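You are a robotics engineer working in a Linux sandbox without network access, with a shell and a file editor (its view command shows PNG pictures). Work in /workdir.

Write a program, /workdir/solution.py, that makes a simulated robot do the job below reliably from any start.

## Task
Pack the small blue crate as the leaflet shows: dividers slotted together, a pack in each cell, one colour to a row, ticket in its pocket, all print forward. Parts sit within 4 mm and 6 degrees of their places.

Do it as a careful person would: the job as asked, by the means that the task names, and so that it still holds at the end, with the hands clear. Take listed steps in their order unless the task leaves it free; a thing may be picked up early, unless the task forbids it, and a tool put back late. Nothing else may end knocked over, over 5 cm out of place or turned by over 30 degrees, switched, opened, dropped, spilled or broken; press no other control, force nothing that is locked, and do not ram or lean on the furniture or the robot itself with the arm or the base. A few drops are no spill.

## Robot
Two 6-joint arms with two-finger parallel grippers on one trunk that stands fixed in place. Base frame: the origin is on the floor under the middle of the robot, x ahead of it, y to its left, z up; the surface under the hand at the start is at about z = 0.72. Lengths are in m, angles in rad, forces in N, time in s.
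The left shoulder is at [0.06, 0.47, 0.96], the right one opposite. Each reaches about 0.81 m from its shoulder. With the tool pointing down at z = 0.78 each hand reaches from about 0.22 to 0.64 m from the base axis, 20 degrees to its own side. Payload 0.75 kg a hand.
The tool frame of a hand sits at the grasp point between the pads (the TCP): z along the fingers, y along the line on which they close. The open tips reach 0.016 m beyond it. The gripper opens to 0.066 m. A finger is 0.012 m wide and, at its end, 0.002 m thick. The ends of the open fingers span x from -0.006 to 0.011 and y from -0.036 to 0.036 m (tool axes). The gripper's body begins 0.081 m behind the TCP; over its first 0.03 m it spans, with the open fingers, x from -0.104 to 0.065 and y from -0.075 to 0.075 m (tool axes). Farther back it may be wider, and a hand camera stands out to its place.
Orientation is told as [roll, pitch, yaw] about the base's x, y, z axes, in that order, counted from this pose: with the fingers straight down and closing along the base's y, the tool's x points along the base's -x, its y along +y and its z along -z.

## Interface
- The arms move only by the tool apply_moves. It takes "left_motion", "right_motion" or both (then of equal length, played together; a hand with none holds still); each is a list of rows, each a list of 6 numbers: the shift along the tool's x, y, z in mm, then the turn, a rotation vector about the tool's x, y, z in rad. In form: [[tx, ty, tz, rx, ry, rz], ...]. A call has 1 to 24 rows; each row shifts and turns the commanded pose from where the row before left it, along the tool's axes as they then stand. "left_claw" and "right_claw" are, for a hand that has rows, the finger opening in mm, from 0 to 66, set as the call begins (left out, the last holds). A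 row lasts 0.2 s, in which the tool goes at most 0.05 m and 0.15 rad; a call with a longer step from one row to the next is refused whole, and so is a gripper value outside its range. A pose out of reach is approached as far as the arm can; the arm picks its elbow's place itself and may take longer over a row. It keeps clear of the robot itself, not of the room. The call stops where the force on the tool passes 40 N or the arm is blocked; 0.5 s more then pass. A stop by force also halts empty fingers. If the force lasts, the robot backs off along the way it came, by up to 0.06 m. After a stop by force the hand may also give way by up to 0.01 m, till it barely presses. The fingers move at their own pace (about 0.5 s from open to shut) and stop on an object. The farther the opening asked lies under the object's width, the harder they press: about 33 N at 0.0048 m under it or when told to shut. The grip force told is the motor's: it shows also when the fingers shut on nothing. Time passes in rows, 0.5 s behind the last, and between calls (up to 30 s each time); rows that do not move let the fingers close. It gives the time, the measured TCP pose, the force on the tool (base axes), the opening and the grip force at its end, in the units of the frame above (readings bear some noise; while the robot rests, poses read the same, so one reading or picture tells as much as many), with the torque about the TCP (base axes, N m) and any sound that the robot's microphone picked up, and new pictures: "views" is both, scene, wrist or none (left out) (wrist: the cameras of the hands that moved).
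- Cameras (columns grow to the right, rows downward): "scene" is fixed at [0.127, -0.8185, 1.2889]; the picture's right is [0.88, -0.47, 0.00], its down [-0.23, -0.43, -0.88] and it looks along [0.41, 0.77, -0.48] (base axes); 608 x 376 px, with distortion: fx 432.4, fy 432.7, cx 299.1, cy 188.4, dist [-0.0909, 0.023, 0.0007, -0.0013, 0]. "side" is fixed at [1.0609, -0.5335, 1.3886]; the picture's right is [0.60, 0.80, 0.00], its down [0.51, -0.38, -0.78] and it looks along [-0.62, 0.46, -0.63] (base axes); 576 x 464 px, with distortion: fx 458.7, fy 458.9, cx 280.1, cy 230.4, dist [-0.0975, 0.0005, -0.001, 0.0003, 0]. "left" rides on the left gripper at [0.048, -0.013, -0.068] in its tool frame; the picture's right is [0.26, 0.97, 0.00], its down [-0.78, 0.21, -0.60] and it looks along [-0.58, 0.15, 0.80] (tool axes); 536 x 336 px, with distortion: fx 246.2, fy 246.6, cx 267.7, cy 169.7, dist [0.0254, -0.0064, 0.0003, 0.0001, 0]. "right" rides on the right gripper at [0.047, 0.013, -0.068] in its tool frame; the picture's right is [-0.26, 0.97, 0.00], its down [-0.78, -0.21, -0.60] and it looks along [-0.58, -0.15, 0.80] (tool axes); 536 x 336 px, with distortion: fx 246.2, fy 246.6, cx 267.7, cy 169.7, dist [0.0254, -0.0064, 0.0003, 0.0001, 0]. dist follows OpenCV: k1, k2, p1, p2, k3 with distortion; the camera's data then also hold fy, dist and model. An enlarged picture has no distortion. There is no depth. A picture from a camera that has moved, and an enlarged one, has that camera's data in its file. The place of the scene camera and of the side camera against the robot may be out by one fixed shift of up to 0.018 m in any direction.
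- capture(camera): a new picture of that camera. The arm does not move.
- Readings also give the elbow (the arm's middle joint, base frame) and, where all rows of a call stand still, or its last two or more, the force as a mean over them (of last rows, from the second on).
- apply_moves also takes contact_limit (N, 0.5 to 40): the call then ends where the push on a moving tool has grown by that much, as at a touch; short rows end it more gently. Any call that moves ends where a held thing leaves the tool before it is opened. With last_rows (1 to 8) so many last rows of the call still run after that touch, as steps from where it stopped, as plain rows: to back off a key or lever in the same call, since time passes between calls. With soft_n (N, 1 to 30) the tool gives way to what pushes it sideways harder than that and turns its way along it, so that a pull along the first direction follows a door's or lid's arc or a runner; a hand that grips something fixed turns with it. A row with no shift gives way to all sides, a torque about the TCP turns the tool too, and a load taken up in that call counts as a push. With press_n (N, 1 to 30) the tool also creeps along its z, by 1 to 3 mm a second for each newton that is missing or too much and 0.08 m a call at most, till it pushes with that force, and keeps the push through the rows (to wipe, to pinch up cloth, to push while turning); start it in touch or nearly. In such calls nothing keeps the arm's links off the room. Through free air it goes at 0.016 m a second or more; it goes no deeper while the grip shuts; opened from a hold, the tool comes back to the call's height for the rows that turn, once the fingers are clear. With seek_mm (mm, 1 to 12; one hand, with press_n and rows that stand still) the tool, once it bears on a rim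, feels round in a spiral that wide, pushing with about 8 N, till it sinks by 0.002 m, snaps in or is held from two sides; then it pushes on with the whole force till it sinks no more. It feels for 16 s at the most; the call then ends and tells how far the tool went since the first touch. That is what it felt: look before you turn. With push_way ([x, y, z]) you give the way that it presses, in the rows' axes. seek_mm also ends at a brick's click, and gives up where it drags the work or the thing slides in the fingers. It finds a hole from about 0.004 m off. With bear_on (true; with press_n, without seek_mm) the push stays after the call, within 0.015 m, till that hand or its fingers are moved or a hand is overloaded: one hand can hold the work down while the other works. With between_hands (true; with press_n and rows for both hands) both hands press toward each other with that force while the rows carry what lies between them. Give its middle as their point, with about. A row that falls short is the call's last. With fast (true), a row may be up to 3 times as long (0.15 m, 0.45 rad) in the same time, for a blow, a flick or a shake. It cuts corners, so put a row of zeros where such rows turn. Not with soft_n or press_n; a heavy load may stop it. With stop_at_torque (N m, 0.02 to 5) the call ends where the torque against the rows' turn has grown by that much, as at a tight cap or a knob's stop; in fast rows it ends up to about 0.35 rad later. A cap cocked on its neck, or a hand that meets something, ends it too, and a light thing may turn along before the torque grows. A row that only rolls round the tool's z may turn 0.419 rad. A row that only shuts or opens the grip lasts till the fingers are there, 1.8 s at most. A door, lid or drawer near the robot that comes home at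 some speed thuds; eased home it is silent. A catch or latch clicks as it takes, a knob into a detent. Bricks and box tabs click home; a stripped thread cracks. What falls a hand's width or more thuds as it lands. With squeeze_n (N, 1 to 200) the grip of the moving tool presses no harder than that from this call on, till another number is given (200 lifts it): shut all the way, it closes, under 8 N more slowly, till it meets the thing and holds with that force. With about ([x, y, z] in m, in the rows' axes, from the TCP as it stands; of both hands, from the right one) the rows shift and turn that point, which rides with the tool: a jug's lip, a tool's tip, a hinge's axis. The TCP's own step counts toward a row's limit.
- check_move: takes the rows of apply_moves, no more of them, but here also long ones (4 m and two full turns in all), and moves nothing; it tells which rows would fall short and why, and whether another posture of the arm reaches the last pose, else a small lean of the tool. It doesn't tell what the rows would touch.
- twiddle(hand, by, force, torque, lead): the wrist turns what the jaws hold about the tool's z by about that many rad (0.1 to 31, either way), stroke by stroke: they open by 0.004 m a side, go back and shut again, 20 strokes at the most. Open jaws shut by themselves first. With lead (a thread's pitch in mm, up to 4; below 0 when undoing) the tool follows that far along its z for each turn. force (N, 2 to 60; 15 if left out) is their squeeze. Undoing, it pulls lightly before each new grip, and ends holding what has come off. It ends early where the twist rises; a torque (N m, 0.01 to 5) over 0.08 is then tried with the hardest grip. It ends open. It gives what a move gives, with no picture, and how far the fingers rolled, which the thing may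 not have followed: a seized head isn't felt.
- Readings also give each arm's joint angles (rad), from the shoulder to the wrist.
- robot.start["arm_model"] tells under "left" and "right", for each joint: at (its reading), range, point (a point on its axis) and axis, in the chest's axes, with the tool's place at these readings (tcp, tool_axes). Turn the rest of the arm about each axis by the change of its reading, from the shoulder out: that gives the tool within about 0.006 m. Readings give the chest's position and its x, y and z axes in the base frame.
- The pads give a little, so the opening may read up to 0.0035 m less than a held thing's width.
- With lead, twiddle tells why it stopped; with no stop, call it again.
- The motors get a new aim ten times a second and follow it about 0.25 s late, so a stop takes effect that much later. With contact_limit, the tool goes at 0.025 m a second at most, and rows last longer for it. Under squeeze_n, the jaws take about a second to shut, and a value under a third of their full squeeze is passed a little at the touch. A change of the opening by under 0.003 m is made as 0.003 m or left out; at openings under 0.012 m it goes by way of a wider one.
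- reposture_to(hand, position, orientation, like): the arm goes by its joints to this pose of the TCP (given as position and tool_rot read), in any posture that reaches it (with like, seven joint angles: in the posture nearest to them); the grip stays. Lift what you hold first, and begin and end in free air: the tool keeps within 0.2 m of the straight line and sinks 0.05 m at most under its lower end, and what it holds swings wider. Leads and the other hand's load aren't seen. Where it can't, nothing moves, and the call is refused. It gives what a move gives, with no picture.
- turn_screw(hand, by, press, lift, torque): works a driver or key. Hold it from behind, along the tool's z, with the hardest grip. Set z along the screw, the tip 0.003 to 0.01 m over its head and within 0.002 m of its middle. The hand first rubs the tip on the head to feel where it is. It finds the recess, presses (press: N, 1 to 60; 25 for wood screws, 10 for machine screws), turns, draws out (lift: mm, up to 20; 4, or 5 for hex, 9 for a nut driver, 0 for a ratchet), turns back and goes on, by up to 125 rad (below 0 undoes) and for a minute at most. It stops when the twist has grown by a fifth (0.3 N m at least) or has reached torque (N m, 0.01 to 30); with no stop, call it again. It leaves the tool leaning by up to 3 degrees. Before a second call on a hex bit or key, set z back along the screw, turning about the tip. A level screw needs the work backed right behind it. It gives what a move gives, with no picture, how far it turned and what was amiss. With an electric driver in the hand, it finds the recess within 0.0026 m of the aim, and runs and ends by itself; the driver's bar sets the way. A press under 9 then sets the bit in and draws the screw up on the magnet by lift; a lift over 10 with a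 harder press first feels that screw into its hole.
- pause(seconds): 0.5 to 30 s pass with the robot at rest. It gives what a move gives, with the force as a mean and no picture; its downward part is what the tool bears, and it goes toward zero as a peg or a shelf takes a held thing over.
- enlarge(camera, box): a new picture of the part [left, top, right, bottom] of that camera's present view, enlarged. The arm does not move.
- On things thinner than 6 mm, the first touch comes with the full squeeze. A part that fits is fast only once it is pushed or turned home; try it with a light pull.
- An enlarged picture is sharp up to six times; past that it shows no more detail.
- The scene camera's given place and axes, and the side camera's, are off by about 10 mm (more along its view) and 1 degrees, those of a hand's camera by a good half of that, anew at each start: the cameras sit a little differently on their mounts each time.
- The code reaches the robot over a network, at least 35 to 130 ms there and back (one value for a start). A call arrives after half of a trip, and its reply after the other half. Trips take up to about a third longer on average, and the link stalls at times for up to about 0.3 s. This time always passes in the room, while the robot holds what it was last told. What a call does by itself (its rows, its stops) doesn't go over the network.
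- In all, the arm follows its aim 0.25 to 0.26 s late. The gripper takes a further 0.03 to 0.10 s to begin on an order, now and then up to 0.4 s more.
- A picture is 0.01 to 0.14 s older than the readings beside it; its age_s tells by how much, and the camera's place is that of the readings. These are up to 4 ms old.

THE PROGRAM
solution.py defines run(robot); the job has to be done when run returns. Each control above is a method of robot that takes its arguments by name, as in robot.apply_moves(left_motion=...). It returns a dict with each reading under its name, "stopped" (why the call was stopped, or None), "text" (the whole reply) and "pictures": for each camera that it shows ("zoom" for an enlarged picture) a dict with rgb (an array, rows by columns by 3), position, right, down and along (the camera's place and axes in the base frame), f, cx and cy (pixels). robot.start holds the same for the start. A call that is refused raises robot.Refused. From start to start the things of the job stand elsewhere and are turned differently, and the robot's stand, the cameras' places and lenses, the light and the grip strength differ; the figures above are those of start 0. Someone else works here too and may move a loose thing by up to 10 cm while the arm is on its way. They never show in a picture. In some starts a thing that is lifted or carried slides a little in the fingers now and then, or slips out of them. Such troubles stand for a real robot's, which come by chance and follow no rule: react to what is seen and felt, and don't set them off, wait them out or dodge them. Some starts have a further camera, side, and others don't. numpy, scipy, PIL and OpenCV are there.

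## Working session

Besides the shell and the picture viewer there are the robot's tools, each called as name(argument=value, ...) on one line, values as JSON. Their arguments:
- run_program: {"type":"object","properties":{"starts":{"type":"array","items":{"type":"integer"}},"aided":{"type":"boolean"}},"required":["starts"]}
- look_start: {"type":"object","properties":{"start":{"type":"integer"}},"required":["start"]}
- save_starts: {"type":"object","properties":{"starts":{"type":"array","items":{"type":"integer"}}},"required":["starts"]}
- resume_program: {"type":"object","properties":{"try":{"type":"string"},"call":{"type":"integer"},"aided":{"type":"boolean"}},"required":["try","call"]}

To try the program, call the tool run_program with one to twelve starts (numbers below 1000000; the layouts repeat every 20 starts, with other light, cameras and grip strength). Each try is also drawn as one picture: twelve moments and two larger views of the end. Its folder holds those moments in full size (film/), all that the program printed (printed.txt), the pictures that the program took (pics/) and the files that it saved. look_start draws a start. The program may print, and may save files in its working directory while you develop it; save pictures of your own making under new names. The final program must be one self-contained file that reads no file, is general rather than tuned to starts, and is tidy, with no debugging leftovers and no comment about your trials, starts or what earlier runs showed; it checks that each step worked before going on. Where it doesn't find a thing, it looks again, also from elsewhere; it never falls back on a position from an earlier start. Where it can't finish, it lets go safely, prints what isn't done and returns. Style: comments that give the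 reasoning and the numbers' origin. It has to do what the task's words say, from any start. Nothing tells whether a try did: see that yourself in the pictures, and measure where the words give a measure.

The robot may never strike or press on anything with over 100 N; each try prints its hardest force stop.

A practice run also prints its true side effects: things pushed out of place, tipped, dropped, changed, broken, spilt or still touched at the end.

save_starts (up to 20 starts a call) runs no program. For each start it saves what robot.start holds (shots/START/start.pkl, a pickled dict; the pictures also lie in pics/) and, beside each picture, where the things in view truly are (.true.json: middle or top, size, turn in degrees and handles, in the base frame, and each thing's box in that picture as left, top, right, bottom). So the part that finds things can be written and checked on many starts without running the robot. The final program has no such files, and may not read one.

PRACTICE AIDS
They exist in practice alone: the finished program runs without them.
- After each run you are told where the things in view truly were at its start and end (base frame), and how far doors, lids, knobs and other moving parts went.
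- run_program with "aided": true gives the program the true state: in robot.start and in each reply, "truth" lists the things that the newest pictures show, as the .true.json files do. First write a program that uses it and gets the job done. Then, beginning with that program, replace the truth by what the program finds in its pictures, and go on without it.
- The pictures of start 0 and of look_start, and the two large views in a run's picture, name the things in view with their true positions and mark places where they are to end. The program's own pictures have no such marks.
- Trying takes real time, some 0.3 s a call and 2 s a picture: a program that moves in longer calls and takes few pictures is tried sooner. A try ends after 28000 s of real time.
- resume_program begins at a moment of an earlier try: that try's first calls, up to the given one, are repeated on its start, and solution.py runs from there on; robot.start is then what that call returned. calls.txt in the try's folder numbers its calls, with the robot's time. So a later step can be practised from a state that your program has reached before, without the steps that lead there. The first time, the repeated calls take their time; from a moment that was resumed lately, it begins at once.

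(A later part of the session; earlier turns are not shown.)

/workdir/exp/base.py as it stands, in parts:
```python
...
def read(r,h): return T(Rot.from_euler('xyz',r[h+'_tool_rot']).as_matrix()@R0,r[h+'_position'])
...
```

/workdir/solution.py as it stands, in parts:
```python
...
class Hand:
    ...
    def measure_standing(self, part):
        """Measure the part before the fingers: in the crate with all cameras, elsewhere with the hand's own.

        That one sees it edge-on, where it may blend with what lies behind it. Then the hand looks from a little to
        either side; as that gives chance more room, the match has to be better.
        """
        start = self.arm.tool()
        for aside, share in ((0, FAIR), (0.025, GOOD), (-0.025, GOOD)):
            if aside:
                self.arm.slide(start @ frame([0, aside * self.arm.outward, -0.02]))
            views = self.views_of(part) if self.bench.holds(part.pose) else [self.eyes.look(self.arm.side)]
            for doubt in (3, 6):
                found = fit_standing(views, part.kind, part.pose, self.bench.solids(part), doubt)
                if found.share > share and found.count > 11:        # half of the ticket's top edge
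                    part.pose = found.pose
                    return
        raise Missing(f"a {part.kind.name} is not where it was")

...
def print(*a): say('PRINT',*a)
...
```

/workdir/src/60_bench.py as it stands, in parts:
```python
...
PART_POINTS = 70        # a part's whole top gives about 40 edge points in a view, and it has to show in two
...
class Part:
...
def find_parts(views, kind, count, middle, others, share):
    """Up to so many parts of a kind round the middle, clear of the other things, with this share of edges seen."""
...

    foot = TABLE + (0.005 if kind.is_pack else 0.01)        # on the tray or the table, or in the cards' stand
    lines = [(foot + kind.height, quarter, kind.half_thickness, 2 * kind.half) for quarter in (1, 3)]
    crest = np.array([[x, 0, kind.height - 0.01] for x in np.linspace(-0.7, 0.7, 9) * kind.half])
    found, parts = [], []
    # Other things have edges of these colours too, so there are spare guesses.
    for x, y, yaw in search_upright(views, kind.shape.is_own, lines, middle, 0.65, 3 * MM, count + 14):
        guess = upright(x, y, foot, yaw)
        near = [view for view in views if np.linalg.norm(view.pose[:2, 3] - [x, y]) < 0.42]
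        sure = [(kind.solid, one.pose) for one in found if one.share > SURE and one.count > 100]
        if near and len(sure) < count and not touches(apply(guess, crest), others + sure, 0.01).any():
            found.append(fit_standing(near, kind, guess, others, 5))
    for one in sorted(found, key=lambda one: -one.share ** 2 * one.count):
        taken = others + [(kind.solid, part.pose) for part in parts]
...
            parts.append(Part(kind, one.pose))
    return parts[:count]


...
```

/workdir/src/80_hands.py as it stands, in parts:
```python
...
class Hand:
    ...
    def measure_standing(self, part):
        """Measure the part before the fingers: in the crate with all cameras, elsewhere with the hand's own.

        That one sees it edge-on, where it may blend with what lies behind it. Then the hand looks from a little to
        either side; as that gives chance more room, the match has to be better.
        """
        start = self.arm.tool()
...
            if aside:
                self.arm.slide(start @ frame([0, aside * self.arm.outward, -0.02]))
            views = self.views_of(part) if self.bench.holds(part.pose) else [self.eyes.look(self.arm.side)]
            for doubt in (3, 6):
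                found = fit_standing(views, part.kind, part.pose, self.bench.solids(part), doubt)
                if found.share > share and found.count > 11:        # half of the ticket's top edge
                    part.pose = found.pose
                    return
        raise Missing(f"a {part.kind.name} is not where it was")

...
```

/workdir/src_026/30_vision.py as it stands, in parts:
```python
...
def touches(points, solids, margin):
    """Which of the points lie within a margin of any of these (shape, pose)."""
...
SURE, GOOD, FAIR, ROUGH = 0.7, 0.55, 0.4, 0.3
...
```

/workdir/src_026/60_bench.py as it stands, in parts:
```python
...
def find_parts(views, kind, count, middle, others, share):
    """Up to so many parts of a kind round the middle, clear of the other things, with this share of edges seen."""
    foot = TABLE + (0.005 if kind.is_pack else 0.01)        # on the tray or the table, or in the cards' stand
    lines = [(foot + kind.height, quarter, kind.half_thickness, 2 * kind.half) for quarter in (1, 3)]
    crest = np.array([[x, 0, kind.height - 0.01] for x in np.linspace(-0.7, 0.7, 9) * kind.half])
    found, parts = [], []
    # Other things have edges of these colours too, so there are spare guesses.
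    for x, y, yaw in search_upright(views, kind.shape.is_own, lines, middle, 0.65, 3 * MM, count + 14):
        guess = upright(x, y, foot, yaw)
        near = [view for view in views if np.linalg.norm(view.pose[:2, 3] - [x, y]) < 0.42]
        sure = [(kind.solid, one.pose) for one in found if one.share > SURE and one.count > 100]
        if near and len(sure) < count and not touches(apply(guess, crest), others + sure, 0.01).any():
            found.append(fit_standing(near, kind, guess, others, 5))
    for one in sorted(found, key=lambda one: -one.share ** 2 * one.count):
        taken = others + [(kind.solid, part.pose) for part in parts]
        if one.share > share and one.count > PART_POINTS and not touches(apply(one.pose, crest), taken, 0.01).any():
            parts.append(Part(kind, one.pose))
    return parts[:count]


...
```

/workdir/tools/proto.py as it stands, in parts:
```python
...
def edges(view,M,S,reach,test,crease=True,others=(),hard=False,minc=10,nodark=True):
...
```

```bash
cd /workdir && diff -r src_026 src | grep -c . ; python - <<'E'
p='src/60_bench.py'; s=open(p).read()
if 'shows_twice' not in s:
    old='''    """Up to so many parts of a kind round the middle, clear of the other things, with this share of edges seen."""
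'''
    new=old+'''    def shows_twice(one):
        # In a single view, the cloth's hem can pass for a header. The five added points discount a mere glimpse.
        matched = [one.matched[one.edges.view == view] for view in views]
        return one.count > PART_POINTS and sum(some.sum() > share * (len(some) + 5) for some in matched) > 1

'''
    assert old in s; s=s.replace(old,new)
    old="if one.share > share and one.count > PART_POINTS and not touches("
    assert old in s; s=s.replace(old,"if one.share > share and shows_twice(one) and not touches(")
    open(p,'w').write(s)
p='src/80_hands.py'; s=open(p).read()
s=s.replace("((0, FAIR), (0.025, GOOD), (-0.025, GOOD)):","((0, FAIR), (-0.025, GOOD), (0.025, GOOD)):     # the camera's own side first")
open(p,'w').write(s)
E
grep -n "shows_twice" src/60_bench.py; grep -n "camera's own side" src/80_hands.py
cd tools; (timeout 540 python z18.py 021 > /tmp/a.txt & (timeout 100 python z18.py 029; timeout 440 python z18.py 022) > /tmp/b.txt; wait); cat /tmp/a.txt /tmp/b.txt
```

```text
63
83:    def shows_twice(one):
101:        if one.share > share and shows_twice(one) and not touches(apply(one.pose, crest), taken, 0.01).any():
65:        for aside, share in ((0, FAIR), (-0.025, GOOD), (0.025, GOOD)):     # the camera's own side first
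200 2 e1 272>0 | 2 e3 269>0 | 3 e3 158>0 | moved max 2.6, share +0.02
201 2 e3 248>0 | 2 e4 181>0 | 3 e4 153>0 | moved max 0.2, share +0.01
202 2 e1 121>0 | 2 e2 109>0 | 3 e3 117>0 | moved max 0.1, share +0.00
204 2 e4 304>0 | 2 e3 214>0 | 3 e2 120>0 | moved max 3.3, share -0.00
205 2 e3 288>0 | 2 e2 244>0 | 3 e2 104>0 | moved max 0.0, share +0.00
206 2 e2 251>0 | 2 e3 252>0 | 3 e3 126>0 | moved max 0.1, share +0.00
207 2 e3 134>0 | 2 e2 242>0 | 3 e3 98>0 | moved max 0.1, share +0.02
208 2 e1 373>0 | 2 e2 256>0 | 3 e1 156>0 | moved max 0.0, share +0.01
209 2 e2 268>0 | 2 e2 240>0 | 3 e3 122>0 | moved max 1.6, share +0.00
210 2 e1 214>0 | 2 e3 233>0 | 2 e3 72>0 | moved max 1.2, share +0.02
211 2 e2 294>0 | 2 e4 250>0 | 3 e4 76>0 | moved max 0.5, share +0.02
223 2 e3 349>0 | 2 e3 306>0 | 3 e2 174>0 | moved max 0.1, share +0.00
210 2 e2 203>0 | 2 e3 221>0 | 2 e3 89>0 | moved max 0.0, share +0.00
305 2 e2 126>0 | 2 e1 199>0 | 3 e3 110>0 | moved max 0.0, share +0.00
123456 2 e1 218>0 | 2 e1 215>0 | 3 e1 120>0 | moved max 0.1, share +0.01
213 2 e1 220>0 | 2 e1 132>0 | 3 e1 130>0 | moved max 0.2, share +0.00
214 2 e2 141>50 | 2 e1 114>0 | 3 e2 131>0 | moved max 0.5, share +0.01
215 2 e2 279>0 | 2 e4 245>0 | 3 e4 126>0 | moved max 0.1, share +0.00
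216 2 e0 280>0 | 2 e0 206>0 | 3 e2 135>0 | moved max 0.0, share +0.00
217 2 e1 228>0 | 2 e1 174>0 | 3 e2 138>0 | moved max 0.0, share +0.01
218 2 e4 315>0 | 2 e4 226>0 | 3 e3 177>0 | moved max 0.2, share +0.02
219 2 e2 279>0 | 2 e3 280>0 | 2 e6 125>0 | moved max 1.1, share +0.01
232 2 e1 317>0 | 2 e1 255>0 | 3 e2 100>0 | moved max 0.0, share +0.01
500003 2 e1 302>0 | 2 e1 179>0 | 3 e2 161>0 | moved max 0.8, share +0.01
731205 2 e3 185>0 | 2 e2 111>0 | 3 e2 129>0 | moved max 0.3, share +0.01
999998 2 e3 235>0 | 2 e3 184>0 | 3 e4 125>0 | moved max 1.0, share +0.01
```

```bash
cd /workdir && python mkfinal.py && cp solution.py final_030.py && rm -rf src_030 && cp -r src src_030 && md5sum solution.py && grep -nE "DBG|say\(|pickle|open\(" solution.py; awk 'length>120' solution.py | wc -l
```

```text
unused ['_', 'run']
undefined set()
unused local is_paper_edge {'free'}
long [] 1909
['# The hands are sent straight down at the start; what is read beyond that is sag.', 'stretched = self.levers([0, 0.6, 0.8, 0, 1.7, 0])       # reach runs out in about this posture', 'good &= np.linalg.norm(right - left, axis=2)[:, 4:-4] < 0.9 * here + 4       # it runs the way it should', '# A fit easily settles one window (14 mm) off, so guesses are tried that far apart.', '"""Only its short ends tell where a sheet is along its length, so other places are tried until they match too.', "# A third is kept for the measurement's own error; less with each try, and none once a later step has begun.", '"""Open the fingers. Jammed in a divider\'s slot they would take it along, so then they rise and try again."""', '"""After any trouble: let go of what is held, and rise clear of everything. Putting back is tried only once."""', '# Still held and its home still in reach: try once more from the top, watched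 from another side.']
c1d40557215d1988f518c34c596cb848  solution.py
0
```

run_program(starts=[308,310,311,312,313,314,316,317,318,319])

```text
start 308: the program ran to its end; ended at 1490 s after 907 calls; force stops 0; side effects: none; picture: runs/030_start308/film.png
truly, at the start (base frame, m): small crate middle [0.469, -0.1, 0.764], turned -89.0 degrees; long divider middle [0.448, -0.324, 0.765], turned -2.0 degrees; short divider middle [0.445, -0.404, 0.765], turned -2.0 degrees; long divider middle [0.447, -0.364, 0.765], turned -2.0 degrees; short divider middle [0.443, -0.444, 0.765], turned -2.0 degrees; order ticket middle [0.442, -0.485, 0.766], turned -2.0 degrees; garlic pack middle [0.393, 0.237, 0.794], turned -83.0 degrees; garlic pack middle [0.486, 0.144, 0.794], turned -81.0 degrees; garlic pack middle [0.299, 0.331, 0.794], turned -84.0 degrees; salted pack middle [0.453, 0.355, 0.794], turned -78.0 degrees; salted pack middle [0.332, 0.119, 0.794], turned -80.0 degrees; salted pack middle [0.376, 0.343, 0.794], turned -81.0 degrees; chilli pack middle [0.316, 0.225, 0.794], turned -78.0 degrees; chilli pack middle [0.409, 0.132, 0.794], turned -84.0 degrees; chilli pack middle [0.47, 0.249, 0.794], turned -80.0 degrees; flavour tray middle [0.393, 0.237, 0.727], turned -81.0 degrees
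truly, at the end (base frame, m): small crate middle [0.469, -0.1, 0.764], turned -89.0 degrees; long divider middle [0.449, -0.101, 0.761], turned 91.0 degrees; short divider middle [0.475, -0.146, 0.761], turned -179.0 degrees; long divider middle [0.5, -0.1, 0.761], turned -89.0 degrees; short divider middle [0.473, -0.055, 0.761], turned -179.0 degrees; order ticket middle [0.387, -0.103, 0.796], turned -89.0 degrees; garlic pack middle [0.523, -0.009, 0.794], turned -89.0 degrees; garlic pack middle [0.524, -0.1, 0.794], turned -89.0 degrees; garlic pack middle [0.526, -0.191, 0.794], turned -89.0 degrees; salted pack middle [0.476, -0.193, 0.794], turned -89.0 degrees; salted pack middle [0.474, -0.1, 0.794], turned -89.0 degrees; salted pack middle [0.471, -0.008, 0.794], turned -89.0 degrees; chilli pack middle [0.422, -0.101, 0.794], turned -89.0 degrees; chilli pack middle [0.419, -0.01, 0.794], turned -89.0 degrees; chilli pack middle [0.424, -0.191, 0.794], turned -89.0 degrees; divider stand middle [0.445, -0.404, 0.734], turned -92.0 degrees
truly, parts that move: bench scale power button slides from 0 (shut) to 2 (open) mm: -0 at the start, -0 to -0 on the way, -0 at the end; bench scale tare button slides from 0 (shut) to 2 (open) mm: -0 at the start, -0 to -0 on the way, -0 at the end
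The crate is packed.

start 310: the program ran to its end; ended at 1297 s after 834 calls; force stops 0; side effects: none; picture: runs/030_start310/film.png
truly, at the start (base frame, m): small crate middle [0.381, 0.025, 0.764], turned 16.0 degrees; long divider middle [0.384, -0.172, 0.765], turned 13.0 degrees; short divider middle [0.402, -0.25, 0.765], turned 13.0 degrees; long divider middle [0.393, -0.211, 0.765], turned 13.0 degrees; short divider middle [0.411, -0.289, 0.765], turned 13.0 degrees; order ticket middle [0.42, -0.328, 0.766], turned 13.0 degrees; garlic pack middle [0.347, 0.413, 0.794], turned -80.0 degrees; garlic pack middle [0.445, 0.324, 0.794], turned -78.0 degrees; garlic pack middle [0.249, 0.502, 0.794], turned -81.0 degrees; salted pack middle [0.401, 0.534, 0.794], turned -75.0 degrees; salted pack middle [0.293, 0.292, 0.794], turned -77.0 degrees; salted pack middle [0.325, 0.518, 0.794], turned -78.0 degrees; chilli pack middle [0.271, 0.397, 0.794], turned -75.0 degrees; chilli pack middle [0.369, 0.308, 0.794], turned -81.0 degrees; chilli pack middle [0.423, 0.429, 0.794], turned -77.0 degrees; flavour tray middle [0.347, 0.413, 0.727], turned -78.0 degrees
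truly, at the end (base frame, m): small crate middle [0.38, 0.023, 0.764], turned 16.0 degrees; long divider middle [0.386, 0.003, 0.761], turned -164.0 degrees; short divider middle [0.424, 0.04, 0.761], turned -74.0 degrees; long divider middle [0.372, 0.052, 0.761], turned -164.0 degrees; short divider middle [0.335, 0.014, 0.761], turned -74.0 degrees; order ticket middle [0.401, -0.056, 0.796], turned 16.0 degrees; garlic pack middle [0.365, 0.076, 0.794], turned 16.0 degrees; garlic pack middle [0.453, 0.102, 0.794], turned 16.0 degrees; garlic pack middle [0.276, 0.051, 0.794], turned 16.0 degrees; salted pack middle [0.291, 0.001, 0.794], turned 16.0 degrees; salted pack middle [0.379, 0.026, 0.794], turned 16.0 degrees; salted pack middle [0.468, 0.052, 0.794], turned 16.0 degrees; chilli pack middle [0.307, -0.048, 0.794], turned 16.0 degrees; chilli pack middle [0.482, 0.004, 0.794], turned 15.0 degrees; chilli pack middle [0.392, -0.022, 0.794], turned 17.0 degrees; flavour tray middle [0.347, 0.413, 0.727], turned -78.0 degrees
truly, parts that move: bench scale tare button slides from 0 (shut) to 2 (open) mm: -0 at the start, -0 to -0 on the way, -0 at the end
The crate is packed.

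start 311: the program ran to its end; ended at 1242 s after 767 calls; force stops 0; side effects: none; picture: runs/030_start311/film.png
truly, at the start (base frame, m): small crate middle [0.469, 0.04, 0.764], turned -82.0 degrees; long divider middle [0.491, -0.177, 0.765], turned 14.0 degrees; short divider middle [0.511, -0.254, 0.765], turned 14.0 degrees; long divider middle [0.501, -0.215, 0.765], turned 14.0 degrees; short divider middle [0.521, -0.293, 0.765], turned 14.0 degrees; order ticket middle [0.531, -0.332, 0.766], turned 14.0 degrees; garlic pack middle [0.438, 0.385, 0.794], turned -83.0 degrees; garlic pack middle [0.53, 0.291, 0.794], turned -82.0 degrees; garlic pack middle [0.345, 0.48, 0.794], turned -85.0 degrees; salted pack middle [0.499, 0.502, 0.794], turned -79.0 degrees; salted pack middle [0.376, 0.268, 0.794], turned -80.0 degrees; salted pack middle [0.422, 0.491, 0.794], turned -82.0 degrees; chilli pack middle [0.36, 0.374, 0.794], turned -79.0 degrees; chilli pack middle [0.453, 0.279, 0.794], turned -85.0 degrees; chilli pack middle [0.515, 0.397, 0.794], turned -80.0 degrees; flavour tray middle [0.438, 0.385, 0.727], turned -82.0 degrees
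truly, at the end (base frame, m): small crate middle [0.389, 0.001, 0.764], turned -82.0 degrees; long divider middle [0.368, -0.002, 0.761], turned 98.0 degrees; short divider middle [0.4, -0.043, 0.761], turned 8.0 degrees; long divider middle [0.418, 0.006, 0.761], turned 98.0 degrees; short divider middle [0.387, 0.048, 0.761], turned -172.0 degrees; order ticket middle [0.308, -0.01, 0.796], turned -82.0 degrees; garlic pack middle [0.456, -0.083, 0.794], turned -82.0 degrees; garlic pack middle [0.431, 0.1, 0.794], turned -82.0 degrees; garlic pack middle [0.444, 0.009, 0.794], turned -82.0 degrees; salted pack middle [0.381, 0.091, 0.794], turned -82.0 degrees; salted pack middle [0.393, 0.002, 0.794], turned -82.0 degrees; salted pack middle [0.405, -0.089, 0.794], turned -82.0 degrees; chilli pack middle [0.342, -0.006, 0.794], turned -82.0 degrees; chilli pack middle [0.356, -0.096, 0.794], turned -82.0 degrees; chilli pack middle [0.331, 0.085, 0.794], turned -81.0 degrees; flavour tray middle [0.438, 0.385, 0.727], turned -82.0 degrees
truly, parts that move: bench scale tare button slides from 0 (shut) to 2 (open) mm: -0 at the start, -0 to -0 on the way, -0 at the end
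The crate is packed.

start 312: the program ran to its end; ended at 1388 s after 848 calls; force stops 0; side effects: none; picture: runs/030_start312/film.png
truly, at the start (base frame, m): small crate middle [0.348, -0.026, 0.764], turned -174.0 degrees; long divider middle [0.365, -0.272, 0.765], turned 10.0 degrees; short divider middle [0.378, -0.351, 0.765], turned 10.0 degrees; long divider middle [0.371, -0.312, 0.765], turned 10.0 degrees; short divider middle [0.384, -0.39, 0.765], turned 10.0 degrees; order ticket middle [0.391, -0.431, 0.766], turned 10.0 degrees; garlic pack middle [0.336, 0.302, 0.794], turned -76.0 degrees; garlic pack middle [0.439, 0.22, 0.794], turned -74.0 degrees; garlic pack middle [0.232, 0.384, 0.794], turned -77.0 degrees; salted pack middle [0.382, 0.426, 0.794], turned -71.0 degrees; salted pack middle [0.289, 0.178, 0.794], turned -73.0 degrees; salted pack middle [0.307, 0.405, 0.794], turned -74.0 degrees; chilli pack middle [0.26, 0.281, 0.794], turned -71.0 degrees; chilli pack middle [0.364, 0.199, 0.794], turned -77.0 degrees; chilli pack middle [0.411, 0.323, 0.794], turned -73.0 degrees; flavour tray middle [0.336, 0.302, 0.727], turned -74.0 degrees
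truly, at the end (base frame, m): small crate middle [0.349, -0.027, 0.764], turned -174.0 degrees; long divider middle [0.352, -0.057, 0.761], turned -174.0 degrees; short divider middle [0.304, -0.037, 0.761], turned -84.0 degrees; long divider middle [0.347, -0.006, 0.761], turned -174.0 degrees; short divider middle [0.395, -0.026, 0.761], turned -84.0 degrees; order ticket middle [0.341, 0.054, 0.796], turned -174.0 degrees; garlic pack middle [0.264, -0.092, 0.794], turned -174.0 degrees; garlic pack middle [0.355, -0.084, 0.794], turned -174.0 degrees; garlic pack middle [0.447, -0.074, 0.794], turned -174.0 degrees; salted pack middle [0.259, -0.041, 0.794], turned -174.0 degrees; salted pack middle [0.35, -0.033, 0.794], turned -174.0 degrees; salted pack middle [0.441, -0.022, 0.794], turned -174.0 degrees; chilli pack middle [0.436, 0.029, 0.794], turned -174.0 degrees; chilli pack middle [0.344, 0.017, 0.794], turned -173.0 degrees; chilli pack middle [0.254, 0.008, 0.794], turned -174.0 degrees; bench scale tare button middle [0.474, 0.579, 0.747], slid to -0.0 (shut 0.0, open 0.002)
truly, parts that move: bench scale tare button slides from 0 (shut) to 2 (open) mm: -0 at the start, -0 to -0 on the way, -0 at the end
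The crate is packed.

start 313: the program ran to its end; ended at 1626 s after 987 calls; force stops 0; side effects: none; picture: runs/030_start313/film.png
truly, at the start (base frame, m): small crate middle [0.418, -0.087, 0.764], turned -163.0 degrees; long divider middle [0.457, -0.276, 0.765], turned 1.0 degrees; short divider middle [0.459, -0.356, 0.765], turned 1.0 degrees; long divider middle [0.458, -0.316, 0.765], turned 1.0 degrees; short divider middle [0.459, -0.396, 0.765], turned 1.0 degrees; order ticket middle [0.46, -0.437, 0.766], turned 1.0 degrees; garlic pack middle [0.397, 0.309, 0.794], turned -81.0 degrees; garlic pack middle [0.493, 0.218, 0.794], turned -80.0 degrees; garlic pack middle [0.302, 0.401, 0.794], turned -83.0 degrees; salted pack middle [0.455, 0.428, 0.794], turned -77.0 degrees; salted pack middle [0.339, 0.19, 0.794], turned -78.0 degrees; salted pack middle [0.378, 0.415, 0.794], turned -80.0 degrees; chilli pack middle [0.32, 0.296, 0.794], turned -77.0 degrees; chilli pack middle [0.416, 0.204, 0.794], turned -83.0 degrees; chilli pack middle [0.474, 0.323, 0.794], turned -78.0 degrees; flavour tray middle [0.397, 0.309, 0.727], turned -80.0 degrees
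truly, at the end (base frame, m): small crate middle [0.417, -0.087, 0.764], turned -163.0 degrees; long divider middle [0.426, -0.116, 0.761], turned -163.0 degrees; short divider middle [0.462, -0.078, 0.761], turned -73.0 degrees; long divider middle [0.411, -0.067, 0.761], turned -163.0 degrees; short divider middle [0.374, -0.105, 0.761], turned 107.0 degrees; order ticket middle [0.393, -0.009, 0.796], turned -163.0 degrees; garlic pack middle [0.434, -0.141, 0.794], turned -163.0 degrees; garlic pack middle [0.522, -0.114, 0.794], turned -163.0 degrees; garlic pack middle [0.344, -0.168, 0.794], turned -163.0 degrees; salted pack middle [0.33, -0.119, 0.794], turned -163.0 degrees; salted pack middle [0.506, -0.066, 0.794], turned -163.0 degrees; salted pack middle [0.418, -0.092, 0.794], turned -163.0 degrees; chilli pack middle [0.492, -0.015, 0.794], turned -163.0 degrees; chilli pack middle [0.402, -0.045, 0.794], turned -163.0 degrees; chilli pack middle [0.315, -0.07, 0.794], turned -163.0 degrees; bench scale tare button middle [0.524, 0.579, 0.747], slid to -0.0 (shut 0.0, open 0.002)
truly, parts that move: bench scale tare button slides from 0 (shut) to 2 (open) mm: -0 at the start, -0 to -0 on the way, -0 at the end
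The crate is packed.

start 314: the program ran to its end; ended at 1348 s after 861 calls; force stops 0; side effects: none; picture: runs/030_start314/film.png
truly, at the start (base frame, m): small crate middle [0.403, -0.053, 0.764], turned -85.0 degrees; long divider middle [0.385, -0.273, 0.765], turned 7.0 degrees; short divider middle [0.395, -0.352, 0.765], turned 7.0 degrees; long divider middle [0.39, -0.313, 0.765], turned 7.0 degrees; short divider middle [0.4, -0.392, 0.765], turned 7.0 degrees; order ticket middle [0.405, -0.432, 0.766], turned 7.0 degrees; garlic pack middle [0.344, 0.276, 0.794], turned -85.0 degrees; garlic pack middle [0.434, 0.179, 0.794], turned -83.0 degrees; garlic pack middle [0.254, 0.373, 0.794], turned -86.0 degrees; salted pack middle [0.409, 0.391, 0.794], turned -80.0 degrees; salted pack middle [0.279, 0.161, 0.794], turned -82.0 degrees; salted pack middle [0.332, 0.382, 0.794], turned -83.0 degrees; chilli pack middle [0.267, 0.267, 0.794], turned -80.0 degrees; chilli pack middle [0.356, 0.17, 0.794], turned -86.0 degrees; chilli pack middle [0.421, 0.285, 0.794], turned -82.0 degrees; flavour tray middle [0.344, 0.276, 0.727], turned -83.0 degrees
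truly, at the end (base frame, m): small crate middle [0.403, -0.054, 0.764], turned -85.0 degrees; long divider middle [0.382, -0.055, 0.761], turned -85.0 degrees; short divider middle [0.412, -0.099, 0.761], turned 5.0 degrees; long divider middle [0.433, -0.051, 0.761], turned -85.0 degrees; short divider middle [0.404, -0.007, 0.761], turned -175.0 degrees; order ticket middle [0.319, -0.061, 0.796], turned -85.0 degrees; garlic pack middle [0.458, -0.048, 0.794], turned -85.0 degrees; garlic pack middle [0.465, -0.14, 0.794], turned -85.0 degrees; garlic pack middle [0.449, 0.044, 0.794], turned -85.0 degrees; salted pack middle [0.415, -0.146, 0.794], turned -85.0 degrees; salted pack middle [0.398, 0.036, 0.794], turned -85.0 degrees; salted pack middle [0.407, -0.056, 0.794], turned -86.0 degrees; chilli pack middle [0.349, 0.034, 0.794], turned -85.0 degrees; chilli pack middle [0.364, -0.15, 0.794], turned -85.0 degrees; chilli pack middle [0.356, -0.059, 0.794], turned -85.0 degrees; bench scale tare button middle [0.474, 0.579, 0.747], slid to -0.0 (shut 0.0, open 0.002)
truly, parts that move: bench scale tare button slides from 0 (shut) to 2 (open) mm: -0 at the start, -0 to -0 on the way, -0 at the end
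The crate is packed.

start 316: the program ran to its end; ended at 1227 s after 760 calls; force stops 0; side effects: none; picture: runs/030_start316/film.png
truly, at the start (base frame, m): small crate middle [0.361, -0.01, 0.764], turned -83.0 degrees; long divider middle [0.387, -0.22, 0.765], turned -1.0 degrees; short divider middle [0.386, -0.3, 0.765], turned -1.0 degrees; long divider middle [0.387, -0.26, 0.765], turned -1.0 degrees; short divider middle [0.385, -0.34, 0.765], turned -1.0 degrees; order ticket middle [0.384, -0.38, 0.766], turned -1.0 degrees; garlic pack middle [0.343, 0.329, 0.794], turned -84.0 degrees; garlic pack middle [0.433, 0.233, 0.794], turned -83.0 degrees; garlic pack middle [0.252, 0.426, 0.794], turned -86.0 degrees; salted pack middle [0.407, 0.445, 0.794], turned -80.0 degrees; salted pack middle [0.279, 0.213, 0.794], turned -81.0 degrees; salted pack middle [0.329, 0.435, 0.794], turned -83.0 degrees; chilli pack middle [0.265, 0.32, 0.794], turned -80.0 degrees; chilli pack middle [0.356, 0.223, 0.794], turned -86.0 degrees; chilli pack middle [0.42, 0.339, 0.794], turned -81.0 degrees; flavour tray middle [0.343, 0.329, 0.727], turned -83.0 degrees
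truly, at the end (base frame, m): small crate middle [0.362, -0.009, 0.764], turned -83.0 degrees; long divider middle [0.341, -0.012, 0.761], turned 97.0 degrees; short divider middle [0.361, 0.036, 0.761], turned -173.0 degrees; long divider middle [0.391, -0.006, 0.761], turned -83.0 degrees; short divider middle [0.371, -0.054, 0.761], turned -173.0 degrees; order ticket middle [0.28, -0.018, 0.796], turned -83.0 degrees; garlic pack middle [0.429, -0.096, 0.794], turned -84.0 degrees; garlic pack middle [0.416, -0.002, 0.794], turned -83.0 degrees; garlic pack middle [0.405, 0.089, 0.794], turned -83.0 degrees; salted pack middle [0.356, 0.081, 0.794], turned -83.0 degrees; salted pack middle [0.378, -0.1, 0.794], turned -83.0 degrees; salted pack middle [0.365, -0.01, 0.794], turned -83.0 degrees; chilli pack middle [0.328, -0.106, 0.794], turned -83.0 degrees; chilli pack middle [0.305, 0.076, 0.794], turned -83.0 degrees; chilli pack middle [0.316, -0.015, 0.794], turned -83.0 degrees; bench scale power button middle [0.474, 0.658, 0.747], slid to -0.0 (shut 0.0, open 0.002)
truly, parts that move: bench scale tare button slides from 0 (shut) to 2 (open) mm: -0 at the start, -0 to -0 on the way, -0 at the end; bench scale power button slides from 0 (shut) to 2 (open) mm: -0 at the start, -0 to -0 on the way, -0 at the end
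The crate is packed.

start 317: the program ran to its end; ended at 1286 s after 796 calls; force stops 0; side effects: none; picture: runs/030_start317/film.png
truly, at the start (base frame, m): small crate middle [0.364, -0.132, 0.764], turned -7.0 degrees; long divider middle [0.411, -0.311, 0.765], turned 4.0 degrees; short divider middle [0.417, -0.391, 0.765], turned 4.0 degrees; long divider middle [0.414, -0.351, 0.765], turned 4.0 degrees; short divider middle [0.42, -0.431, 0.765], turned 4.0 degrees; order ticket middle [0.423, -0.472, 0.766], turned 4.0 degrees; garlic pack middle [0.343, 0.248, 0.794], turned -82.0 degrees; garlic pack middle [0.437, 0.156, 0.794], turned -80.0 degrees; garlic pack middle [0.248, 0.34, 0.794], turned -83.0 degrees; salted pack middle [0.401, 0.366, 0.794], turned -77.0 degrees; salted pack middle [0.284, 0.129, 0.794], turned -79.0 degrees; salted pack middle [0.325, 0.353, 0.794], turned -80.0 degrees; chilli pack middle [0.266, 0.235, 0.794], turned -77.0 degrees; chilli pack middle [0.361, 0.142, 0.794], turned -83.0 degrees; chilli pack middle [0.419, 0.261, 0.794], turned -79.0 degrees; flavour tray middle [0.343, 0.248, 0.727], turned -80.0 degrees
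truly, at the end (base frame, m): small crate middle [0.342, -0.039, 0.764], turned -7.0 degrees; long divider middle [0.346, -0.009, 0.761], turned -7.0 degrees; short divider middle [0.298, -0.028, 0.761], turned 83.0 degrees; long divider middle [0.34, -0.06, 0.761], turned -7.0 degrees; short divider middle [0.388, -0.039, 0.761], turned 83.0 degrees; order ticket middle [0.333, -0.12, 0.796], turned -7.0 degrees; garlic pack middle [0.349, 0.016, 0.794], turned -7.0 degrees; garlic pack middle [0.439, 0.005, 0.794], turned -7.0 degrees; garlic pack middle [0.258, 0.026, 0.794], turned -7.0 degrees; salted pack middle [0.251, -0.023, 0.794], turned -7.0 degrees; salted pack middle [0.342, -0.034, 0.794], turned -7.0 degrees; salted pack middle [0.433, -0.046, 0.794], turned -8.0 degrees; chilli pack middle [0.426, -0.098, 0.794], turned -7.0 degrees; chilli pack middle [0.245, -0.075, 0.794], turned -7.0 degrees; chilli pack middle [0.337, -0.085, 0.794], turned -8.0 degrees; stiff open pouch middle [0.475, 0.76, 0.815], turned -95.0 degrees
truly, parts that move: bench scale power button slides from 0 (shut) to 2 (open) mm: -0 at the start, -0 to -0 on the way, -0 at the end
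The crate is packed.

start 318: the program ran to its end; ended at 1191 s after 756 calls; force stops 0; side effects: none; picture: runs/030_start318/film.png
truly, at the start (base frame, m): small crate middle [0.409, 0.029, 0.764], turned 8.0 degrees; long divider middle [0.454, -0.228, 0.765], turned -11.0 degrees; short divider middle [0.439, -0.307, 0.765], turned -11.0 degrees; long divider middle [0.446, -0.267, 0.765], turned -11.0 degrees; short divider middle [0.431, -0.346, 0.765], turned -11.0 degrees; order ticket middle [0.423, -0.386, 0.766], turned -11.0 degrees; garlic pack middle [0.394, 0.326, 0.794], turned -85.0 degrees; garlic pack middle [0.484, 0.229, 0.794], turned -83.0 degrees; garlic pack middle [0.304, 0.423, 0.794], turned -86.0 degrees; salted pack middle [0.459, 0.441, 0.794], turned -80.0 degrees; salted pack middle [0.329, 0.211, 0.794], turned -82.0 degrees; salted pack middle [0.382, 0.432, 0.794], turned -83.0 degrees; chilli pack middle [0.317, 0.317, 0.794], turned -80.0 degrees; chilli pack middle [0.394, 0.221, 0.794], turned -91.0 degrees; chilli pack middle [0.471, 0.335, 0.794], turned -82.0 degrees; flavour tray middle [0.394, 0.326, 0.727], turned -83.0 degrees
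truly, at the end (base frame, m): small crate middle [0.408, 0.028, 0.764], turned 8.0 degrees; long divider middle [0.404, 0.058, 0.761], turned -172.0 degrees; short divider middle [0.453, 0.039, 0.761], turned -82.0 degrees; long divider middle [0.411, 0.007, 0.761], turned -172.0 degrees; short divider middle [0.362, 0.026, 0.761], turned -82.0 degrees; order ticket middle [0.419, -0.055, 0.796], turned 8.0 degrees; garlic pack middle [0.402, 0.082, 0.794], turned 7.0 degrees; garlic pack middle [0.311, 0.07, 0.794], turned 7.0 degrees; garlic pack middle [0.493, 0.094, 0.794], turned 7.0 degrees; salted pack middle [0.317, 0.02, 0.794], turned 7.0 degrees; salted pack middle [0.407, 0.033, 0.794], turned 7.0 degrees; salted pack middle [0.499, 0.044, 0.794], turned 7.0 degrees; chilli pack middle [0.323, -0.03, 0.794], turned 8.0 degrees; chilli pack middle [0.414, -0.017, 0.794], turned 8.0 degrees; chilli pack middle [0.505, -0.008, 0.794], turned 7.0 degrees; bench scale tare button middle [0.524, 0.629, 0.747], slid to -0.0 (shut 0.0, open 0.002)
truly, parts that move: bench scale tare button slides from 0 (shut) to 2 (open) mm: -0 at the start, -0 to -0 on the way, -0 at the end
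The crate is packed.

start 319: the program ran to its end; ended at 1243 s after 775 calls; force stops 0; side effects: none; picture: runs/030_start319/film.png
truly, at the start (base frame, m): small crate middle [0.424, 0.014, 0.764], turned -177.0 degrees; long divider middle [0.426, -0.169, 0.765], turned 3.0 degrees; short divider middle [0.43, -0.249, 0.765], turned 3.0 degrees; long divider middle [0.428, -0.209, 0.765], turned 3.0 degrees; short divider middle [0.432, -0.289, 0.765], turned 3.0 degrees; order ticket middle [0.434, -0.33, 0.766], turned 3.0 degrees; garlic pack middle [0.399, 0.399, 0.794], turned -78.0 degrees; garlic pack middle [0.499, 0.313, 0.794], turned -77.0 degrees; garlic pack middle [0.298, 0.486, 0.794], turned -80.0 degrees; salted pack middle [0.45, 0.521, 0.794], turned -74.0 degrees; salted pack middle [0.347, 0.277, 0.794], turned -75.0 degrees; salted pack middle [0.374, 0.504, 0.794], turned -77.0 degrees; chilli pack middle [0.323, 0.382, 0.794], turned -74.0 degrees; chilli pack middle [0.423, 0.295, 0.794], turned -80.0 degrees; chilli pack middle [0.474, 0.417, 0.794], turned -75.0 degrees; divider stand middle [0.43, -0.249, 0.734], turned -87.0 degrees
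truly, at the end (base frame, m): small crate middle [0.39, 0.041, 0.764], turned -168.0 degrees; long divider middle [0.386, 0.061, 0.761], turned -168.0 degrees; short divider middle [0.347, 0.027, 0.761], turned -78.0 degrees; long divider middle [0.396, 0.011, 0.761], turned -168.0 degrees; short divider middle [0.437, 0.046, 0.761], turned -78.0 degrees; order ticket middle [0.373, 0.12, 0.796], turned -168.0 degrees; garlic pack middle [0.493, 0.005, 0.794], turned -168.0 degrees; garlic pack middle [0.402, -0.013, 0.794], turned -168.0 degrees; garlic pack middle [0.312, -0.032, 0.794], turned -168.0 degrees; salted pack middle [0.301, 0.017, 0.794], turned -168.0 degrees; salted pack middle [0.48, 0.056, 0.794], turned -168.0 degrees; salted pack middle [0.39, 0.038, 0.794], turned -168.0 degrees; chilli pack middle [0.47, 0.104, 0.794], turned -168.0 degrees; chilli pack middle [0.382, 0.086, 0.794], turned -168.0 degrees; chilli pack middle [0.291, 0.067, 0.794], turned -168.0 degrees; flavour tray middle [0.399, 0.399, 0.727], turned -77.0 degrees
The crate is packed.
```

```bash
cd /workdir && cat > tools/z24.py <<'E'
import numpy as np
# true end poses (x, y in mm, yaw): crate; long, short, long, short; ticket; 3 garlic; 3 salted; 3 chilli
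D={308:"469 -100 -89;449 -101 91;475 -146 -179;500 -100 -89;473 -55 -179;387 -103 -89;523 -9 -89;524 -100 -89;526 -191 -89;476 -193 -89;474 -100 -89;471 -8 -89;422 -101 -89;419 -10 -89;424 -191 -89",
310:"380 23 16;386 3 -164;424 40 -74;372 52 -164;335 14 -74;401 -56 16;365 76 16;453 102 16;276 51 16;291 1 16;379 26 16;468 52 16;307 -48 16;482 4 15;392 -22 17",
311:"389 1 -82;368 -2 98;400 -43 8;418 6 98;387 48 -172;308 -10 -82;456 -83 -82;431 100 -82;444 9 -82;381 91 -82;393 2 -82;405 -89 -82;342 -6 -82;356 -96 -82;331 85 -81",
312:"349 -27 -174;352 -57 -174;304 -37 -84;347 -6 -174;395 -26 -84;341 54 -174;264 -92 -174;355 -84 -174;447 -74 -174;259 -41 -174;350 -33 -174;441 -22 -174;436 29 -174;344 17 -173;254 8 -174",
313:"417 -87 -163;426 -116 -163;462 -78 -73;411 -67 -163;374 -105 107;393 -9 -163;434 -141 -163;522 -114 -163;344 -168 -163;330 -119 -163;506 -66 -163;418 -92 -163;492 -15 -163;402 -45 -163;315 -70 -163",
314:"403 -54 -85;382 -55 -85;412 -99 5;433 -51 -85;404 -7 -175;319 -61 -85;458 -48 -85;465 -140 -85;449 44 -85;415 -146 -85;398 36 -85;407 -56 -86;349 34 -85;364 -150 -85;356 -59 -85",
316:"362 -9 -83;341 -12 97;361 36 -173;391 -6 -83;371 -54 -173;280 -18 -83;429 -96 -84;416 -2 -83;405 89 -83;356 81 -83;378 -100 -83;365 -10 -83;328 -106 -83;305 76 -83;316 -15 -83",
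317:"342 -39 -7;346 -9 -7;298 -28 83;340 -60 -7;388 -39 83;333 -120 -7;349 16 -7;439 5 -7;258 26 -7;251 -23 -7;342 -34 -7;433 -46 -8;426 -98 -7;245 -75 -7;337 -85 -8",
318:"408 28 8;404 58 -172;453 39 -82;411 7 -172;362 26 -82;419 -55 8;402 82 7;311 70 7;493 94 7;317 20 7;407 33 7;499 44 7;323 -30 8;414 -17 8;505 -8 7",
319:"390 41 -168;386 61 -168;347 27 -78;396 11 -168;437 46 -78;373 120 -168;493 5 -168;402 -13 -168;312 -32 -168;301 17 -168;480 56 -168;390 38 -168;470 104 -168;382 86 -168;291 67 -168"}
L=[(0,25.5),(0,-25.5)];S=[(46,0),(-46,0)];row=lambda y:[(x,y) for x in(-92,0,92)]
H=[L,S,L,S,[(0,-87.4)]]+[row(51)]*3+[row(0)]*3+[row(-51)]*3
for k,s in D.items():
    A=np.array([[float(x) for x in r.split()] for r in s.split(';')]); c,P=A[0],A[1:]; a=np.radians(c[2])
    Q=(P[:,:2]-c[:2])@np.array([[np.cos(a),-np.sin(a)],[np.sin(a),np.cos(a)]])-[0,4.5]
    near=[min(h,key=lambda p:np.hypot(*(q-p))) for q,h in zip(Q,H)]; e=np.hypot(*(Q-near).T)
    dy=np.r_[(P[:4,2]-c[2]-[0,90,0,90]+90)%180-90,(P[4:,2]-c[2]+180)%360-180]
    print(k,'dividers %.1f packs %.1f ticket %.1f mm, turn %.0f deg, distinct places %d'%(e[:4].max(),e[5:].max(),e[4],abs(dy).max(),len(set(near))))
E
python tools/z24.py; md5sum solution.py final_030.py
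```

```text
308 dividers 1.2 packs 2.2 ticket 1.8 mm, turn 0 deg, distinct places 14
310 dividers 1.0 packs 2.8 ticket 2.0 mm, turn 1 deg, distinct places 14
311 dividers 1.1 packs 1.8 ticket 1.2 mm, turn 1 deg, distinct places 14
312 dividers 0.8 packs 2.2 ticket 1.6 mm, turn 1 deg, distinct places 14
313 dividers 0.4 packs 2.8 ticket 1.3 mm, turn 0 deg, distinct places 14
314 dividers 0.9 packs 2.5 ticket 1.4 mm, turn 1 deg, distinct places 14
316 dividers 1.2 packs 2.5 ticket 1.1 mm, turn 1 deg, distinct places 14
317 dividers 1.4 packs 2.3 ticket 1.7 mm, turn 1 deg, distinct places 14
318 dividers 0.3 packs 2.8 ticket 1.1 mm, turn 1 deg, distinct places 14
319 dividers 1.1 packs 1.7 ticket 2.1 mm, turn 0 deg, distinct places 14
c1d40557215d1988f518c34c596cb848  solution.py
c1d40557215d1988f518c34c596cb848  final_030.py
```

View /workdir/runs/030_start317/film.png

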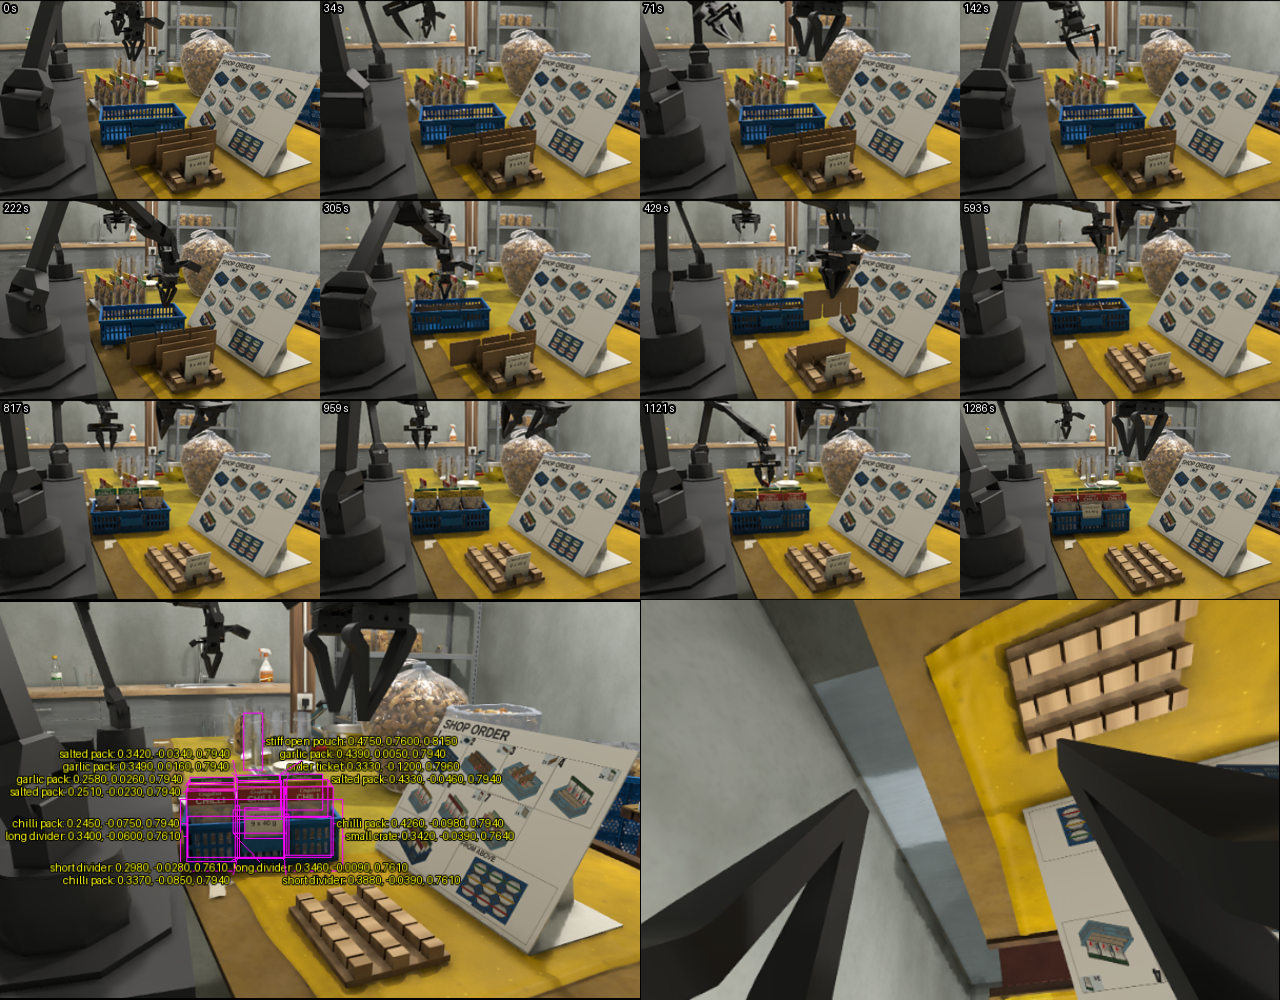

